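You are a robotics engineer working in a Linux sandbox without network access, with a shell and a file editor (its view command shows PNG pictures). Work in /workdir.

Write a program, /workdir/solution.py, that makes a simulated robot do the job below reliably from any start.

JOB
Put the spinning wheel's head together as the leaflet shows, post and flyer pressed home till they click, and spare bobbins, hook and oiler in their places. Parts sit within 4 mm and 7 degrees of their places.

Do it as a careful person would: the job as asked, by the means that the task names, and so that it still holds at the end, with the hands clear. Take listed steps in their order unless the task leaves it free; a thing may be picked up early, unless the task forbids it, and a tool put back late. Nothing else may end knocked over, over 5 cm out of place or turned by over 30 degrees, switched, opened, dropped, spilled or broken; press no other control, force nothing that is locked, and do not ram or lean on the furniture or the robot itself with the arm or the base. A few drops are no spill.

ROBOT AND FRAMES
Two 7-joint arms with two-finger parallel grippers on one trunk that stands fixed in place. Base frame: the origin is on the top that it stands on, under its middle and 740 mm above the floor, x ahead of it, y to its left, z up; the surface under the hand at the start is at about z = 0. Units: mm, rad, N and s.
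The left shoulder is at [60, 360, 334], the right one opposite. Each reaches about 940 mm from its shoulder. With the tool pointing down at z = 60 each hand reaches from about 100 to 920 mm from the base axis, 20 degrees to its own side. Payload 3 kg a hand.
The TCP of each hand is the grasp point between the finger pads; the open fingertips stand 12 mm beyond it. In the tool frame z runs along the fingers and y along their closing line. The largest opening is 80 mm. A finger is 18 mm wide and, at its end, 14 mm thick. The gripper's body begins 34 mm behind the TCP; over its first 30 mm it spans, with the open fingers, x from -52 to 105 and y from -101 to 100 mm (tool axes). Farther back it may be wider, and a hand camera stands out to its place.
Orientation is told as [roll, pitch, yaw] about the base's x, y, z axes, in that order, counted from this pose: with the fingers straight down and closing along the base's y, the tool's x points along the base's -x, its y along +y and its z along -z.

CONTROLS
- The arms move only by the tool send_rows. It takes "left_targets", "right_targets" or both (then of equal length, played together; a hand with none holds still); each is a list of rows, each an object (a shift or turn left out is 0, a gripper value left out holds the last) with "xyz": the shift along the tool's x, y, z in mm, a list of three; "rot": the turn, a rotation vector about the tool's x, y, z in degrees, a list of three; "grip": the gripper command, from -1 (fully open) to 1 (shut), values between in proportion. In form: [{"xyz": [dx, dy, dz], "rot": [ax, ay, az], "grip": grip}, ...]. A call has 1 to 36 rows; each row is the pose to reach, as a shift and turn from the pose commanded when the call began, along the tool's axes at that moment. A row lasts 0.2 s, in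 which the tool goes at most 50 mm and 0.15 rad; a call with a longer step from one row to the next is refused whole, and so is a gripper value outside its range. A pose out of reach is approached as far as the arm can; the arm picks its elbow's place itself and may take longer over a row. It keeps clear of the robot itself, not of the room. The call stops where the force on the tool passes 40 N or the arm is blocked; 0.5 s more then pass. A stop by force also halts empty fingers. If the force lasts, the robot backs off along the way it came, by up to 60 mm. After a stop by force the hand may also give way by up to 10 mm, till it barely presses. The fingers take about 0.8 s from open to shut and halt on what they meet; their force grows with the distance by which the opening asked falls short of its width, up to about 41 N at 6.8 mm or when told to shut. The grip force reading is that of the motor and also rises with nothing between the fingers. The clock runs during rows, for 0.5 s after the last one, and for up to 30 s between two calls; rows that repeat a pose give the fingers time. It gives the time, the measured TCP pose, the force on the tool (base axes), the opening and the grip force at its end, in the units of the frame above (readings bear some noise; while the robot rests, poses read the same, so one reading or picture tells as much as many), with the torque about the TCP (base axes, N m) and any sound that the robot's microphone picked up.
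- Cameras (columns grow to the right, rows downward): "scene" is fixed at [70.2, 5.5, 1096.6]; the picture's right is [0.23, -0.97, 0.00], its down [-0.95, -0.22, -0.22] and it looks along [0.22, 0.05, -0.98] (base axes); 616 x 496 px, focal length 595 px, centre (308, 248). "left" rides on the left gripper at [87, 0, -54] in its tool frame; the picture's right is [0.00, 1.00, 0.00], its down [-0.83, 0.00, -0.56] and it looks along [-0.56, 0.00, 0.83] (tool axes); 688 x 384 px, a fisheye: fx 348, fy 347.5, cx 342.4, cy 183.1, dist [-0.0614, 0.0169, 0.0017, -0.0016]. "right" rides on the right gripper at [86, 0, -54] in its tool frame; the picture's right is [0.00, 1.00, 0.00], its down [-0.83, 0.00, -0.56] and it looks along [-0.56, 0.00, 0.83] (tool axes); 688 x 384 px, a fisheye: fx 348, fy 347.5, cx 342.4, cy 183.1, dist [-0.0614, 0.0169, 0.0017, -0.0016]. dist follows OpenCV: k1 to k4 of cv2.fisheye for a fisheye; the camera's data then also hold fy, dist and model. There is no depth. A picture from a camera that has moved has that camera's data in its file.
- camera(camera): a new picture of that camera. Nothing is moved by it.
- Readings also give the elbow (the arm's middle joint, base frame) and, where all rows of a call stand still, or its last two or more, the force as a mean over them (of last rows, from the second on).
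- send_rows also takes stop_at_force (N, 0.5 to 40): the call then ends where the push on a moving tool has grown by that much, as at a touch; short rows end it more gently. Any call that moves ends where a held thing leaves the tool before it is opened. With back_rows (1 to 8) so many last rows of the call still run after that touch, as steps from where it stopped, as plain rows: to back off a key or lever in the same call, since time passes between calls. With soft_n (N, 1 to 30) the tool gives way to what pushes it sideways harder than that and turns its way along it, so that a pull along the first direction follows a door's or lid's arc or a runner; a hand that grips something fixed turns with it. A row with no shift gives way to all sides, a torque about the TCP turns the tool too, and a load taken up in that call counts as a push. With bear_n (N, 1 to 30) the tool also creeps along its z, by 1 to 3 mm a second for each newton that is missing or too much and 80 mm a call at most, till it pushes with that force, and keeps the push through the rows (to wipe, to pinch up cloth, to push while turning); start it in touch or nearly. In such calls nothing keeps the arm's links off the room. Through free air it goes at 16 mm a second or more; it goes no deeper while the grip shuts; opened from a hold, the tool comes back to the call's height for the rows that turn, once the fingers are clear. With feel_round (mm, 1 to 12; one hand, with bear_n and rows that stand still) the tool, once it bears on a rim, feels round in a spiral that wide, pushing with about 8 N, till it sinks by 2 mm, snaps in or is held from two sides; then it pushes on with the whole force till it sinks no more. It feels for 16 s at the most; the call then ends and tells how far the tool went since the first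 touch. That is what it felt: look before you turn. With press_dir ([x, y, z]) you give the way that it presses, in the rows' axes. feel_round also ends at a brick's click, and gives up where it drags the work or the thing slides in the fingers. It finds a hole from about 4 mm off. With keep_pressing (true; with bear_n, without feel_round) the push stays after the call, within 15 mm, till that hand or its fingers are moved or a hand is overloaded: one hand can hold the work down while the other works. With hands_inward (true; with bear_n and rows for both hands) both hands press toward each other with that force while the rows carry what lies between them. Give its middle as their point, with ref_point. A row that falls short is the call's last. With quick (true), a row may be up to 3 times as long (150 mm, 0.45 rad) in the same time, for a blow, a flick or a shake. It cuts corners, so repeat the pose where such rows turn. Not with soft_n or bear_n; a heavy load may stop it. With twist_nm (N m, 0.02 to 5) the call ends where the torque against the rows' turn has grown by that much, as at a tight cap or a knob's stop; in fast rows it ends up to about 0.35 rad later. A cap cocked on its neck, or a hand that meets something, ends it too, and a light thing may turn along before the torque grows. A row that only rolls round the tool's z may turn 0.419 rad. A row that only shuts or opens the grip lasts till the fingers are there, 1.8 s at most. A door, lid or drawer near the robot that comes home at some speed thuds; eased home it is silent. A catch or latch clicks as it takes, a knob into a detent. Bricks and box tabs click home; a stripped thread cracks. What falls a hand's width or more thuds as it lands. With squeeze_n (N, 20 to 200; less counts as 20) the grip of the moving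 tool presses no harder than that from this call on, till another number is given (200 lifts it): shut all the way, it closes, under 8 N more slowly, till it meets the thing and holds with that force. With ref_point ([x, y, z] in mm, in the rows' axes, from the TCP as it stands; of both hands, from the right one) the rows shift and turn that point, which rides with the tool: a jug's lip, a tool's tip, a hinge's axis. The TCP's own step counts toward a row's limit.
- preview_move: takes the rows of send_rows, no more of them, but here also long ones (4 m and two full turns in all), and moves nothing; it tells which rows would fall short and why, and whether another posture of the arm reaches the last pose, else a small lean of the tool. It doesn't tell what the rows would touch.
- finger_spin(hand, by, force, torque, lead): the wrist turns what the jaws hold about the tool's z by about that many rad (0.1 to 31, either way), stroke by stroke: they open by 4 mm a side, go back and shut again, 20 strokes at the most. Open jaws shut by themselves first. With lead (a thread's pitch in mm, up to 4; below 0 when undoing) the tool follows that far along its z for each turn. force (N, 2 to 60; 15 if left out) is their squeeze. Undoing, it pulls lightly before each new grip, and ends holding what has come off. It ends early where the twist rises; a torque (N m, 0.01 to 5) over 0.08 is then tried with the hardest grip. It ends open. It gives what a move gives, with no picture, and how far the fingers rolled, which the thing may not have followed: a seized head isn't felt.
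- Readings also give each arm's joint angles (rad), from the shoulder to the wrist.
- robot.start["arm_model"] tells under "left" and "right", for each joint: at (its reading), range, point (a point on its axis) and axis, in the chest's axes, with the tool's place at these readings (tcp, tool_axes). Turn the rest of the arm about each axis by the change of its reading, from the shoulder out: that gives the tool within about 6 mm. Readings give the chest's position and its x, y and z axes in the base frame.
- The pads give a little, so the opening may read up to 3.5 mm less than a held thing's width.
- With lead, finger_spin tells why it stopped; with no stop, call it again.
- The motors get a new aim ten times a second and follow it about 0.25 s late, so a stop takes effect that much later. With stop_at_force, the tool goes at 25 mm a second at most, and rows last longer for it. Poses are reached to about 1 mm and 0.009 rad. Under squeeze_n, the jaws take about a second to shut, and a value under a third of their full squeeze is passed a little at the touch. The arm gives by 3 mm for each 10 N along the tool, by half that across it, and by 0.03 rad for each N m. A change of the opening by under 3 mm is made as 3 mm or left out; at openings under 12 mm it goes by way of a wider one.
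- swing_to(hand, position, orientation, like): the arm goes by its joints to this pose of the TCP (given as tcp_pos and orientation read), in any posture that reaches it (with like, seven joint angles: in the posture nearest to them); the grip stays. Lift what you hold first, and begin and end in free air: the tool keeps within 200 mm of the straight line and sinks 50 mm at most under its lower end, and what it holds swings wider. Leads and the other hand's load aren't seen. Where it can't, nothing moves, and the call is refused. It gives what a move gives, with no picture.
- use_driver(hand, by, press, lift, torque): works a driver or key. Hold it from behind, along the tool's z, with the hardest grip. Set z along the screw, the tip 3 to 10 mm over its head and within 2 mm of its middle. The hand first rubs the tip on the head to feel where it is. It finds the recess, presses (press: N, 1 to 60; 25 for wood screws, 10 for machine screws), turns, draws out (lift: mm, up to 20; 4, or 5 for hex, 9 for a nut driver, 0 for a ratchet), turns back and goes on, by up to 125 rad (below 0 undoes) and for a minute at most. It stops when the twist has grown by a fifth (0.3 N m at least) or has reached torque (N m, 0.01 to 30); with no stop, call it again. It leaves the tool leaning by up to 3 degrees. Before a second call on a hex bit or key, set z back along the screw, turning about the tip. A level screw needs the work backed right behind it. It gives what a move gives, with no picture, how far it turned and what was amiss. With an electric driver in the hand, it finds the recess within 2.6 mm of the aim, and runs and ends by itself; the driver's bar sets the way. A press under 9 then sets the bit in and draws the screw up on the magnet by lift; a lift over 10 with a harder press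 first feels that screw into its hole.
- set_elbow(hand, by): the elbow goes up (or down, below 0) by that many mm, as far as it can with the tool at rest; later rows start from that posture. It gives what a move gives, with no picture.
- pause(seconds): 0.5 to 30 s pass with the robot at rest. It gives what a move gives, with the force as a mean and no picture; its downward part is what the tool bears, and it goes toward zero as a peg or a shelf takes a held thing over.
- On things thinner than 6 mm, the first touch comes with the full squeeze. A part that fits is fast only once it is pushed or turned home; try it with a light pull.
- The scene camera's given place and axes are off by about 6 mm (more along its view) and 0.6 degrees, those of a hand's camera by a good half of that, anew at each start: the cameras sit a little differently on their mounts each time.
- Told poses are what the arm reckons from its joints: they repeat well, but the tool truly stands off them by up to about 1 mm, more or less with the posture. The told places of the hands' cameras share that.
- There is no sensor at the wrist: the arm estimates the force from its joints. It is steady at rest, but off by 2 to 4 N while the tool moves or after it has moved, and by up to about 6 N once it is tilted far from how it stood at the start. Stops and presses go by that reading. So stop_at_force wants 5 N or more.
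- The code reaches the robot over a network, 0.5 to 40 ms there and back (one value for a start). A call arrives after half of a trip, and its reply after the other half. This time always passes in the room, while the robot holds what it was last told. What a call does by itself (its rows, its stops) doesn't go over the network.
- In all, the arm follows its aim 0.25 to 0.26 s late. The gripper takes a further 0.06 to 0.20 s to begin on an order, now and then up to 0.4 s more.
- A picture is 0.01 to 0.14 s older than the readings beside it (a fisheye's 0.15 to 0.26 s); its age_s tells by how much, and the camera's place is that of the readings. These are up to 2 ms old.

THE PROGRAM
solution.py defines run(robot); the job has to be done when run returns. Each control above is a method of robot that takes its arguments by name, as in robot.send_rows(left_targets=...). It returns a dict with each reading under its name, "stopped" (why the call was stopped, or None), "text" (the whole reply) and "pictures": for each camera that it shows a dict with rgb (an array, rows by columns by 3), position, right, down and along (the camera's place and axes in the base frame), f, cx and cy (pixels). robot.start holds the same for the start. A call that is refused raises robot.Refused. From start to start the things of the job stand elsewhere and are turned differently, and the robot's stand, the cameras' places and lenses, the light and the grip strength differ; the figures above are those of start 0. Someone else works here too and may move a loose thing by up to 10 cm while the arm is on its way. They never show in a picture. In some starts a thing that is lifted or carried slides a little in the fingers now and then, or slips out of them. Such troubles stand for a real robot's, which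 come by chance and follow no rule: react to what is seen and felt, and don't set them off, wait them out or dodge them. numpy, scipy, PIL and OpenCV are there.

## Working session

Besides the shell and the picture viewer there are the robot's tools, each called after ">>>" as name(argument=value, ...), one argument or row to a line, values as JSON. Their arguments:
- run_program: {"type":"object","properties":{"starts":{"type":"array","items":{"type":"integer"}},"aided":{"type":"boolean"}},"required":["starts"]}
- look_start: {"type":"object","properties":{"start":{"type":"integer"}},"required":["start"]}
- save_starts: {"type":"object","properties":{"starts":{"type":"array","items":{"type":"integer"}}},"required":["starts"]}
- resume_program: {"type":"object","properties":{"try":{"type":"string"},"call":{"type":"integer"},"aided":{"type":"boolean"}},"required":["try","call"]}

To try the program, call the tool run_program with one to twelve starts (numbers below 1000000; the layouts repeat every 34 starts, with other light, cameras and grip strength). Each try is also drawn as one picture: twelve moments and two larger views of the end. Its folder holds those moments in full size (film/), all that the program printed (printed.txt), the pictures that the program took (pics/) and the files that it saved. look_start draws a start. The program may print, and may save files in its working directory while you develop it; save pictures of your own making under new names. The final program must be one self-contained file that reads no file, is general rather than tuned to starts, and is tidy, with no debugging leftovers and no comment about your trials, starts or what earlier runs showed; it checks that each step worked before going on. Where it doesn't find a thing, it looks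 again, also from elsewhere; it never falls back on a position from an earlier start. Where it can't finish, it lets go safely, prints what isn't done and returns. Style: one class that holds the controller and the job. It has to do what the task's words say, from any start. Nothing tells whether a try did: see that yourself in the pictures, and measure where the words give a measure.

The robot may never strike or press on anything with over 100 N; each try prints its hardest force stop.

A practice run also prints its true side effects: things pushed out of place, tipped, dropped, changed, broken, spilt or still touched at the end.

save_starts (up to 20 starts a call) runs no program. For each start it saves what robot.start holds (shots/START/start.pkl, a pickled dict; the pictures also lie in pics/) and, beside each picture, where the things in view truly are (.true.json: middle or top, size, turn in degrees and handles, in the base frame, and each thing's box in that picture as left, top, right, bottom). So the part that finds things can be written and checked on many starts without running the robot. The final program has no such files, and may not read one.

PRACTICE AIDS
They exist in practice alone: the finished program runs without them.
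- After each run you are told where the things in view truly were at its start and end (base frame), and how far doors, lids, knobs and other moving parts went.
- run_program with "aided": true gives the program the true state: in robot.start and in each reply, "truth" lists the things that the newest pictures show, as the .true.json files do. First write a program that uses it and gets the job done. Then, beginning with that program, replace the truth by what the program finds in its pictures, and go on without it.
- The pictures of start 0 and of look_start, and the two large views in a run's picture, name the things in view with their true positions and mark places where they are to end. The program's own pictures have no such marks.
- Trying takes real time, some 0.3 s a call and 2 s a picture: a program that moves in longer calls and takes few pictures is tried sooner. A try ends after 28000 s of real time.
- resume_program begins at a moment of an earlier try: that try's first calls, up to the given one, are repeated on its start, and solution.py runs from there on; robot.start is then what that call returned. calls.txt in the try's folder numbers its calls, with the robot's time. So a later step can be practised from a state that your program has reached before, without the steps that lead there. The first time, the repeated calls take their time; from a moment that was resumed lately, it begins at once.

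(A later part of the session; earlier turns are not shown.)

```bash
cd /workdir; ls; ls my; wc -l my/src/* 2>/dev/null; cat my/build.sh; cat /tmp/dry_all.txt | tail -40; ls runs
```

```text
my
pics
runs
shots
solution.py
start0
__pycache__
build.sh
c1.py
c2.py
c3.py
cal0.npy
cal0.py
cal10.pkl
d1.py
d2.py
dev.py
devjob.py
diag.py
dims.py
dry.py
dry1.txt
ed.py
exp1.py
f1.py
f2.py
f3.py
f4.py
f5.py
fake.py
final.py
ft.py
g1.py
g2.py
g3.py
g4.py
g5.py
g6.py
g7.py
kin.py
leaf.png
lib.py
log.py
lv.sh
m0.png
m1.png
m2.png
m3.png
m4.png
m5.png
meas.py
mont.py
o1.txt
o2.txt
o_emptybobbin.png
o_flyer.png
o_greenbobbin.png
o_hook.png
o_innerpin.png
o_knob.png
o_oiler.png
o_post.png
o_redbobbin.png
o_spindle.png
o_washer.png
show.py
sol.py
src
st.py
sv.py
t.py
t1.py
t10.py
t11.py
t12.py
t13.py
t14.py
t15.py
t16.py
t17.py
t18.py
t2.py
t3.py
t4.py
t5.py
t6.py
t7.py
t8.py
t9.py
tab.py
tab2.py
top.py
v.png
vt.py
w0.pkl
   196 my/src/1_geom.py
   182 my/src/2_models.py
   236 my/src/3_vision.py
   181 my/src/4_arm.py
   284 my/src/5_job.py
   127 my/src/6_see.py
   198 my/src/6_tfind.py
   142 my/src/7_handle.py
   345 my/src/8_do.py
  1891 total
#!/bin/bash
cd /workdir/my; python3 - <<'Q'
import glob
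s='\n\n'.join(open(f).read().rstrip('\n')+'\n' for f in sorted(glob.glob('src/*.py')))
open('sol.py','w').write(s)
open('final.py','w').write(''.join(l for l in s.splitlines(True) if '#DBG' not in l))
Q
  File "/tmp/dr/sol.py", line 1882, in see_to
    self.assemble(name)
    ~~~~~~~~~~~~~^^^^^^
  File "/tmp/dr/sol.py", line 1847, in assemble
    arm = next((arm for arm in self.arms.values() if arm.load == name), None) or self.fetch(name)
                                                                                 ~~~~~~~~~~^^^^^^
  File "/tmp/dr/sol.py", line 1709, in fetch
    self.make_way(name, grasps)
    ~~~~~~~~~~~~~^^^^^^^^^^^^^^
  File "/tmp/dr/log.py", line 63, in f
    try: return getattr(super(Log,s),name)(*a,**k)
                ~~~~~~~~~~~~~~~~~~~~~~~~~~^^^^^^^^
  File "/tmp/dr/sol.py", line 1688, in make_way
    wanted = list(self.fitting_grasps(name))
  File "/tmp/dr/sol.py", line 1484, in fitting_grasps
    for _, station in islice(self.placings(name, [(0, arm, hold)]), 1):
                      ~~~~~~^^^^^^^^^^^^^^^^^^^^^^^^^^^^^^^^^^^^^^^^^^
  File "/tmp/dr/sol.py", line 1469, in placings
    if name not in THREADED or next(self.backings(station), None):
                                    ~~~~~~~~~~~~~^^^^^^^^^
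  File "/tmp/dr/sol.py", line 1458, in backings
    return self.whorl_stations(self.other(station.arm), follow(station.arm, station.joints, station.path)[[0, 4, 6]])
                                                        ~~~~~~~~~~~~~~~~~~~~~~~~~~~~~~~~~~~~~~~~~~~~~~~~~^^^^^^^^^^^
TypeError: 'NoneType' object is not subscriptable
    22 {'rows': 59, 'snap': 16, 'swing': 40} cpu 48
== 23
The head is put together.
    23 {'rows': 133, 'snap': 40, 'swing': 102} cpu 53
== 24
The head is put together.
    24 {'rows': 140, 'snap': 41, 'swing': 99} cpu 88
== 25
Setback with the washer: the right arm has no clear way back.
Setback with the knob: the right arm has no clear way back.
Setback with the knob: the right arm has no clear way back.
The head is put together.
    25 {'rows': 141, 'snap': 41, 'swing': 122} cpu 148
== 26
The head is put together.
    26 {'rows': 156, 'snap': 43, 'swing': 104} cpu 74
002_start1
004_start0
005_start0
006_start0
007_start0
008_start0
009_start0
010_start0
011_start0
012_start0
013_start0
014_start0
015_start0
016_start0
017_start0
018_start34
018_start35
018_start36
018_start37
018_start38
018_start39
018_start40
018_start41
018_start42
018_start43
018_start44
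018_start45
019_start0
020_start0
021_start34
021_start37
021_start39
021_start44
022_start100
022_start101
022_start71
022_start73
022_start77
022_start78
022_start81
022_start83
022_start85
022_start90
022_start94
022_start98
```

```bash
cd /workdir/my; cat src/1_geom.py src/2_models.py
```

```text
"""Assemble the spinning wheel's head as its leaflet shows.

Every thing is known by a small solid model. The models are matched to the
pictures to find the things, and they serve to keep the arms clear of them.
Lengths are in mm; a pose is a 4 x 4 matrix; a part's own z runs along its axis.
"""
from collections import namedtuple
from contextlib import suppress
from functools import partial
from heapq import merge
from itertools import islice
from types import SimpleNamespace

import cv2
import numpy as np
from scipy import ndimage
from scipy.spatial.transform import Rotation
from scipy.stats import theilslopes

X, Y, Z = np.eye(3)


# ---------------------------------------------------------------- poses

def shift(x=0.0, y=0.0, z=0.0):
    T = np.eye(4)
    T[:3, 3] = x, y, z
    return T


def turn(axis, degrees):
    T = np.eye(4)
    T[:3, :3] = Rotation.from_rotvec(np.radians(degrees) * np.asarray(axis, float)).as_matrix()
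    return T


def twist(v):
    """The pose of a shift (three values) and a rotation vector (three more)."""
    T = shift(*v[:3])
    T[:3, :3] = Rotation.from_rotvec(v[3:6]).as_matrix()
    return T


def untwist(T):
    return np.r_[T[:3, 3], Rotation.from_matrix(T[:3, :3]).as_rotvec()]


def inverse(T):
    out = np.zeros_like(T)
    out[..., :3, :3] = np.swapaxes(T[..., :3, :3], -1, -2)
    out[..., :3, 3] = -np.einsum('...ji,...j->...i', T[..., :3, :3], T[..., :3, 3])
    out[..., 3, 3] = 1
    return out


def carry(T, points):
    """Points (n, 3) taken through one pose or through a stack of poses."""
    return np.asarray(points, float) @ np.swapaxes(T[..., :3, :3], -1, -2) + T[..., None, :3, 3]


def spot(T, point=(0, 0, 0)):
    return T[..., :3, :3] @ np.asarray(point, float) + T[..., :3, 3]


def unit(v):
    return v / np.maximum(np.linalg.norm(v, axis=-1, keepdims=True), 1e-9)


def frame(origin, z, x_hint):
    z = unit(np.asarray(z, float))
    y = unit(np.cross(z, x_hint))
    T = shift(*origin)
    T[:3, :3] = np.c_[np.cross(y, z), y, z]
    return T


def levelled(T):
    """The nearest pose that stands flat on the table."""
    return frame(spot(T) * (1, 1, 0), Z, T[:3, 0])


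def between(A, B, share):
    return A @ twist(share * untwist(inverse(A) @ B))


def angle(a, b):
    return np.degrees(np.arccos(np.clip(np.sum(unit(a) * unit(b), -1), -1, 1)))


# ---------------------------------------------------------------- solids

Solid = namedtuple('Solid', 'pose half round top fillet corner stuff')
Rim = namedtuple('Rim', 'pose half round')
Solids = namedtuple('Solids', 'axes centre half round')


def box(x, y, z, stuff, fillet=0.0, corner=0.0, at=np.eye(4)):
    span = np.array([x, y, z], float)
    return Solid(at @ shift(*span.mean(1)), np.ptp(span, axis=1) / 2, False, 0.0, fillet, corner, stuff)


def rod(z0, z1, radius, stuff, top=None, fillet=0.0, at=np.eye(4)):
    """A cylinder along z, or a cone if the radius at its top is given."""
    half = np.array([radius, radius, (z1 - z0) / 2], float)
    return Solid(at @ shift(z=(z0 + z1) / 2), half, True, radius if top is None else top, fillet, 0.0, stuff)


def hole(at, width, length=None):
    """The rim of a round or oblong hole that opens toward the z of its pose."""
    return Rim(at, np.array([length or width, width]) / 2, length is None)


def pack(placed):
    """Pairs of a pose and a list of solids, as arrays."""
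    poses = np.array([T @ s.pose for T, solids in placed for s in solids]).reshape(-1, 4, 4)
    flat = [s for _, solids in placed for s in solids]
    half = np.array([[(s.half[0] + s.top) / 2] * 2 + [s.half[2]] if s.round else s.half for s in flat])
    return Solids(poses[:, :3, :3], poses[:, :3, 3], half.reshape(-1, 3), np.array([s.round for s in flat], bool))


def pick_out(solids, keep):
    return Solids(*(a[keep] for a in solids))


def local(solids, points):
    """Points (n, 3) in the axes of each solid: three arrays (n, m)."""
    origin = np.einsum('mji,mj->im', solids.axes, solids.centre)
    return [(points @ solids.axes[:, :, i].T - origin[i]).astype(np.float32) for i in range(3)]


def distances(solids, points):
    """Signed distance from each point to each solid."""
    x, y, z = local(solids, points)
    hx, hy, hz = solids.half.T.astype(np.float32)
    a = np.where(solids.round, np.hypot(x, y), np.abs(x)) - hx
    b = np.where(solids.round, np.float32(-1e4), np.abs(y) - hy)
    c = np.abs(z) - hz
    outside = np.sqrt(np.maximum(a, 0) ** 2 + np.maximum(b, 0) ** 2 + np.maximum(c, 0) ** 2)
    return outside + np.minimum(np.maximum(np.maximum(a, b), c), 0)


def clearance(solids, centres, radii, enough=40.0):
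    """Least gap between each set of balls (k, n, 3) and the solids, at most `enough`."""
    gaps = np.full(len(centres), float(enough))
    for i in range(0, len(centres), 16):
        points = centres[i:i + 16].reshape(-1, 3)
        reach = np.tile(radii, len(points) // len(radii))
        middle = (points.min(0) + points.max(0)) / 2
        span = (np.linalg.norm(points - middle, axis=1) + reach).max()
        near = pick_out(solids, distances(solids, middle[None])[0] < span + enough)
        if len(near.centre):
            gap = (distances(near, points).min(1) - reach).reshape(-1, len(radii)).min(1)
            gaps[i:i + 16] = np.minimum(gap, enough)
    return gaps


def hidden(solids, eye, points, slack=0.7):
    """Whether a solid lies on the line from each point to the eye."""
    if not len(points) or not len(solids.centre):
        return np.zeros(len(points), bool)
    start = local(solids, points + slack * unit(eye - points))
    step = [e - s for e, s in zip(local(solids, eye[None]), start)]
    half = np.maximum(solids.half.T - 0.15, 0.05).astype(np.float32)
    with np.errstate(divide='ignore', invalid='ignore'):
        ends = [((-h - s) / d, (h - s) / d) for h, s, d in zip(half, start, step)]
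        enter, leave = [np.minimum(*e) for e in ends], [np.maximum(*e) for e in ends]
        a = step[0] ** 2 + step[1] ** 2
        b = start[0] * step[0] + start[1] * step[1]
        root = np.sqrt(b * b - a * (start[0] ** 2 + start[1] ** 2 - half[0] ** 2))
        first = np.where(solids.round, (-b - root) / a, np.maximum(enter[0], enter[1]))
        last = np.where(solids.round, (-b + root) / a, np.minimum(leave[0], leave[1]))
        return (np.maximum(np.maximum(first, enter[2]), 0) < np.minimum(np.minimum(last, leave[2]), 1)).any(1)


def fill(solids, size=6.0):
    """Balls (x, y, z, radius) that cover the outside of some solids."""
    balls = []
    for s in solids:
        r = min(size, s.half[:2].min())
        inner = np.maximum(s.half - r, 0)
        axes = [np.linspace(-h, h, int(np.ceil(h / max(r, 3) * 1.2)) + 1) for h in inner]
        if s.round:
            ring = np.linspace(0, 2 * np.pi, max(int(inner[0] / r * 4), 1), endpoint=False)
            points = np.array([(inner[0] * np.cos(a), inner[0] * np.sin(a), z) for a in ring for z in axes[2]])
        else:
            points = np.stack(np.meshgrid(*axes), -1).reshape(-1, 3)
            points = points[(np.abs(points) >= inner - 1e-6).any(1)]
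        balls.append(np.c_[carry(s.pose, points), np.full(len(points), r)])
    return np.vstack(balls)


def lowest(solids):
    """The height of the lowest point of some solids."""
    up = np.abs(solids.axes[:, 2])
    of_rods = up[:, 2] * solids.half[:, 2] + np.hypot(up[:, 0], up[:, 1]) * solids.half[:, 0]
    return (solids.centre[:, 2] - np.where(solids.round, of_rods, np.sum(up * solids.half, 1))).min()
# ---------------------------------------------------------------- the things

Model = namedtuple('Model', 'solids rims')
ALONG_X = turn(Y, 90)
FLIP = turn(X, 180)
BASE_TOP, BOARD_TOP = 30.0, 20.0
MORTISE, OILER_HOLE, HOOK_HOLE = (-60, -40), (-115, 45), (-60, 45)
PIN_HOLES = (25, 45), (105, 45)
POST_TOP, BORE, TENON = 128.0, 96.0, 23.0
SHAFT, WHORL = 146.0, 24.0


def bobbin(stuff, radius):
    return Model([rod(-42.5, -35.3, 25.7, 'beech', fillet=2), rod(-35.3, 35.3, radius, stuff),
                  rod(35.3, 42.5, 25.7, 'beech', fillet=2)],
                 [hole(shift(z=42.5), 9.6), hole(FLIP @ shift(z=42.5), 9.6)])


def slab(length, width, height, stuff, fillet=0.0, corner=0.0, at=np.eye(4)):
    return box((-length / 2, length / 2), (-width / 2, width / 2), (0, height), stuff, fillet, corner, at)


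PIN = Model([rod(-59, 58.5, 4, 'steel', fillet=0.5)], [])
MODELS = {
    'base': Model([slab(290, 160, BASE_TOP, 'mahogany', 4, 20)],
                  [hole(shift(*MORTISE, BASE_TOP), 24.3, 30.4), hole(shift(*OILER_HOLE, BASE_TOP), 25.8),
                   hole(shift(*HOOK_HOLE, BASE_TOP), 15.8)] + [hole(shift(*p, BASE_TOP), 9.4) for p in PIN_HOLES]),
    'spindle board': Model([slab(220, 215, BOARD_TOP, 'beech', 1.7, 8), box((45, 57), (-82.5, -52.5), (20, 49), 'beech')],
                           [hole(shift(-75, 77.5, BOARD_TOP), 26.2), hole(shift(0, 2.5, BOARD_TOP), 9.6),
                            hole(shift(75, 2.5, BOARD_TOP), 24.4, 30.6)]),
    'bobbin board': Model([slab(220, 215, BOARD_TOP, 'beech', 1.7, 8)], []),
    'post': Model([box((-18, 18), (-20, 20), (0, POST_TOP), 'mahogany', 4),
                   box((-15, 15), (-12, 12), (-TENON, 0), 'mahogany', 1)],
                  [hole(turn(Z, a) @ shift(18, 0, BORE) @ ALONG_X, d) for a in (0, 180) for d in (8.6, 17.3)]
                  + [hole(shift(z=POST_TOP), 9)]),
    'spindle': Model([rod(-24, -20.8, 21, 'beech'), rod(-20.8, -12.3, 15.2, 'beech'), rod(-12.3, -9.8, 26.8, 'beech'),
                      rod(-9.8, -3, 19, 'beech'), rod(-3, 0, 27, 'beech'), rod(0, SHAFT, 4, 'steel', fillet=1.5)], []),
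    'washer': Model([rod(-2.5, 2.5, 14, 'black', fillet=0.5)], [hole(shift(z=2.5), 10), hole(FLIP @ shift(z=2.5), 10)]),
    'empty bobbin': bobbin('beech', 10.3),
    'red bobbin': bobbin('red', 21.4),
    'green bobbin': bobbin('green', 21.4),
    'flyer': Model([box((-8.5, 8.5), (-43.5, 43.5), (0, 20), 'mahogany', 2), rod(20, 40, 8, 'brass'),
                    box((-5, 5), (-43.5, -33), (-80, 0), 'mahogany', 2), box((-5, 5), (33, 43.5), (-80, 0), 'mahogany', 2)],
                   [hole(FLIP, 9.5)]),
    'knob': Model([rod(-18, 0, 3.8, 'beech'), rod(0, 5, 6.7, 'beech', top=11), rod(5, 16.6, 11, 'beech'),
                   rod(16.6, 22, 11, 'beech', top=7)], []),
    'inner pin': PIN,
    'outer pin': PIN,
    'hook': Model([rod(0, 54, 7, 'blue', fillet=1), rod(54, 108, 0.8, 'steel')], []),
    'oiler': Model([rod(0, 50, 12, 'yellow', fillet=1), rod(50, 56, 12, 'yellow', top=6), rod(56, 63, 6, 'red'),
                    rod(63, 80, 6, 'red', top=1.6)], []),
}

# The seats that the boards have for their parts.
SEATS = {
    'spindle board': {'spindle': shift(-60.3, -67.5, 47) @ ALONG_X, 'hook': shift(-75, 2.5, 6),
                      'inner pin': shift(0, 77.5, 65), 'outer pin': shift(75, 77.5, 65)},
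    'bobbin board': {'washer': shift(-85, -66.7, 25) @ ALONG_X, 'empty bobbin': shift(12.5, -65.5, 45.7) @ ALONG_X,
                     'flyer': shift(-16.8, 27.3, 38) @ ALONG_X,
                     'red bobbin': shift(70, 2.6, 62.5), 'green bobbin': shift(70, 77.6, 62.5)},
}

# How a thing may rest on a flat top: the tilt of its axis, and its roll about that axis.
UPRIGHT_OR_LYING = (0, 0), (90, 0)
RESTS = {'post': ((0, 0), (180, 0), (90, 0), (90, 90)), 'spindle': ((0, 0), (99, 0)), 'flyer': ((88, 0),),
         'knob': ((0, 0), (180, 0), (78, 0)), 'inner pin': ((90, 0),), 'outer pin': ((90, 0),),
         **dict.fromkeys(('washer', 'empty bobbin', 'red bobbin', 'green bobbin', 'hook', 'oiler'), UPRIGHT_OR_LYING),
         **dict.fromkeys(('base', 'spindle board', 'bobbin board'), ((0, 0),))}

# The tilts at which a part is set down, so that it neither rolls nor topples.
STEADY = {'post': (0, 90), 'knob': (0,), 'oiler': (0,), 'hook': (0, 90), 'spindle': (0,), 'washer': (0,),
          **dict.fromkeys(('empty bobbin', 'red bobbin', 'green bobbin'), (0,))}

# Spots on the base and on a board where a part can be set down.
CLEARINGS = {'base': [(x, y, BASE_TOP) for x in (-15, 40, 95) for y in (-45, 0)],
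             'spindle board': [(x, y, BOARD_TOP) for x in (-37, 37) for y in (-15, 35)]}

# Where the parts belong on the base.
POST = shift(*MORTISE, BASE_TOP)
AXLE = POST @ shift(-18, 0, BORE) @ ALONG_X
PLACES = {'post': POST, 'spindle': AXLE, 'washer': AXLE @ shift(z=38.5), 'empty bobbin': AXLE @ shift(z=83.5),
          'flyer': AXLE @ shift(z=130), 'knob': POST @ shift(z=POST_TOP),
          'inner pin': shift(*PIN_HOLES[0], 65), 'outer pin': shift(*PIN_HOLES[1], 65),
          'red bobbin': shift(*PIN_HOLES[0], 72.5), 'green bobbin': shift(*PIN_HOLES[1], 72.5),
          'oiler': shift(*OILER_HOLE, 6), 'hook': shift(*HOOK_HOLE, 6)}


def short_of(name, mm):
    """The shift that takes a part back along its way in."""
    return shift(z=-mm if name == 'spindle' else mm)


def combined(placed):
    """One model of several, each at its pose."""
    return Model(*([piece._replace(pose=T @ piece.pose) for T, model in placed for piece in model[kind]] for kind in (0, 1)))


def easel(front, width):
    """A leaflet on its stand, from the pose of the middle of its front edge, with x pointing back."""
    sides = -width / 2, width / 2
    return [box((0, 30), sides, (0, 300), 'paper', at=front @ turn(Y, 26.8)), box((40, 200), sides, (0, 70), 'paper', at=front),
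            box((100, 170), sides, (0, 190), 'paper', at=front)]


def resting(model, tilt, roll):
    T = turn(Y, tilt) @ turn(Z, roll)
    solids = pack([(T, model.solids)])
    return shift(*-np.average(solids.centre[:, :2], 0, solids.half.prod(1)), -lowest(solids)) @ T


# A hold is the tool's pose in a part's frame. With the fingers in the way, the part has to be let go
# `early` mm before it is home; a hold whose `early` is None serves only to move the part elsewhere.
# In a narrow place the fingers come in a pose that is `askew`, and turn the part as they shut.
Hold = namedtuple('Hold', 'pose width cost early askew', defaults=[None])
# A part looks the same after any of its `turns`; its tip meets the way in `entry` mm before it is home.
Part = namedtuple('Part', 'holds turns squeeze entry')
ANY_ROLL = np.array([turn(Z, roll) for roll in range(0, 360, 15)])
HALF_TURNS = ANY_ROLL[::12]
REVERSIBLE = 'washer', 'empty bobbin', 'red bobbin', 'green bobbin', 'inner pin', 'outer pin'
THREADED = 'washer', 'empty bobbin', 'flyer'


def holds(height, width, pitches, cost=0.0, short=0.0, rolls=(0,), early=0.0):
    """Holds across a part: down its axis at pitch 0, else leaning over, with the camera on either side."""
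    return [Hold(turn(Z, roll) @ shift(z=height) @ turn(Y, side * pitch + 180) @ shift(z=-short), width, cost, early)
            for pitch in pitches for side in ((1, -1) if pitch else (1,)) for roll in rolls]


def pinches(height, width, radius, cost=0.0, early=0.0):
    """Holds from the side that close along a part's axis."""
    return [Hold(frame((radius, 0, height), -X, side * Y), width, cost, early) for side in (1, -1)]


def skewed(straight, axis, degrees):
    """Holds for which the fingers come turned either way about an axis of the tool."""
    return [hold._replace(askew=hold.pose @ turn(axis, skew), cost=3, early=None) for hold in straight for skew in (degrees, -degrees)]


def opening(hold):
    return min(hold.width + (14 if hold.askew is None else 25), 80)


def post_holds(roll, width):
    def across(z, pitches):
        return holds(z, width, pitches, abs(z - 60) / 40, 9, [roll], None)

    return (holds(110, width, (0, 15, 30, 45, 60, 75), rolls=[roll]) + holds(85, width, (60, 75, 90), rolls=[roll])
            + holds(62, width, (60, 75, 90), 0.2, 6, [roll]) + [hold for z in (10, 37, 62, 90, 120) for hold in across(z, (55, 90, 125))]
            + skewed(across(20, (90,)) + across(62, (65, 90)) + across(100, (65, 90)), X, 17)
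            + skewed(across(8, (105, 120)) + across(120, (60, 75)), Z, 20))


POST_HANDLES = holds(60, 40, (60, 75, 90)) + holds(110, 40, (0, 30, 45, 60, 75)) + holds(110, 36, (0, 30, 45, 60, 75), rolls=[90])
SHAFT_HANDLES = holds(SHAFT - 2, 8, (45, 60, 75))
PIN_PART = Part(holds(48, 8, (0, 15, 30), 0.2) + holds(15, 8, (45, 60), 0.1) + holds(45, 8, (45, 60, 75, 90), 0.4)
                + holds(0, 8, (90,), 0, 7.5, early=None) + holds(40, 8, (90,), 0.5, 7.5), ANY_ROLL, 200, 24)
SPARE_BOBBIN = Part(holds(39, 52, (0, 15, 30, 45), short=3) + holds(20, 43, (45, 60, 75, 90), 0.6), ANY_ROLL, 200, 94)
PARTS = {
    'post': Part(post_holds(0, 40) + post_holds(90, 36), HALF_TURNS, 200, TENON),
    'spindle': Part(holds(-10, 54, (105, 120), short=-2) + holds(45, 8, (60, 75, 90, 105, 120), 0.5, early=64)
                    + holds(75, 8, (75, 90, 105), 0.9, early=94), ANY_ROLL, 200, SHAFT),
    'washer': Part(holds(5, 28, (90,), short=8, early=2.5) + holds(4, 28, (75,), short=10, early=5)
                   + pinches(0, 5, 18.5, 0.8, 35) + holds(9, 28, (0,), 1.5, early=90), ANY_ROLL, 20, 110),
    'empty bobbin': Part(holds(0, 20.6, (90,)) + holds(-8, 20.6, (75,), 0.3) + holds(8, 20.6, (105,), 0.3)
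                         + holds(39, 52, (30, 45, 60, 75, 90), 0.8) + holds(39, 52, (0,), 1.0, 3, early=None)
                         + pinches(39, 7.2, 25, 1.0) + pinches(-39, 7.2, 25, 1.5, 35), ANY_ROLL, 200, 105),
    'flyer': Part(holds(31.5, 16, (90, 75), short=3, rolls=(0, 15, -15)) + holds(33, 16, (100, 108), 0.1, 4, (0, 10, -10))
                  + holds(35, 16, (60, 45), 0.4) + holds(31.5, 16, (90,), 0.5, 5.5) + holds(32.5, 16, (78,), 0.6, 7)
                  + [hold._replace(pose=shift(y=38.2) @ hold.pose) for hold in holds(-25, 10.5, (90,), 1, 7, (0, 180), None)],
                  HALF_TURNS, 200, 16),
    'knob': Part(holds(16, 22, (0, 15)) + holds(17, 22, (30, 45, 60)) + holds(13, 22, (75, 90, 105), 0.3, 4)
                 + pinches(2, 40, 5, 0, None), ANY_ROLL, 20, 18),
    'inner pin': PIN_PART,
    'outer pin': PIN_PART,
    'red bobbin': SPARE_BOBBIN,
    'green bobbin': SPARE_BOBBIN,
    'oiler': Part(holds(50, 24, (0, 15), early=4) + holds(47, 24, (30,), early=4) + holds(43, 24, (45, 60, 75), 0.1, early=4)
                  + holds(50, 24, (15, 30), 0.8, early=14) + holds(43, 24, (45, 60, 75, 90), 0.8, 3, early=14),
                  ANY_ROLL, 20, 24),
    'hook': Part(holds(46, 14, (40, 50, 60, 70, 80), early=4) + holds(46, 14, (40, 55, 70, 90), 0.8, 5, early=14)
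                 + holds(85, 1.6, (0, 15, 30), 3.0), ANY_ROLL, 200, 24),
}
```

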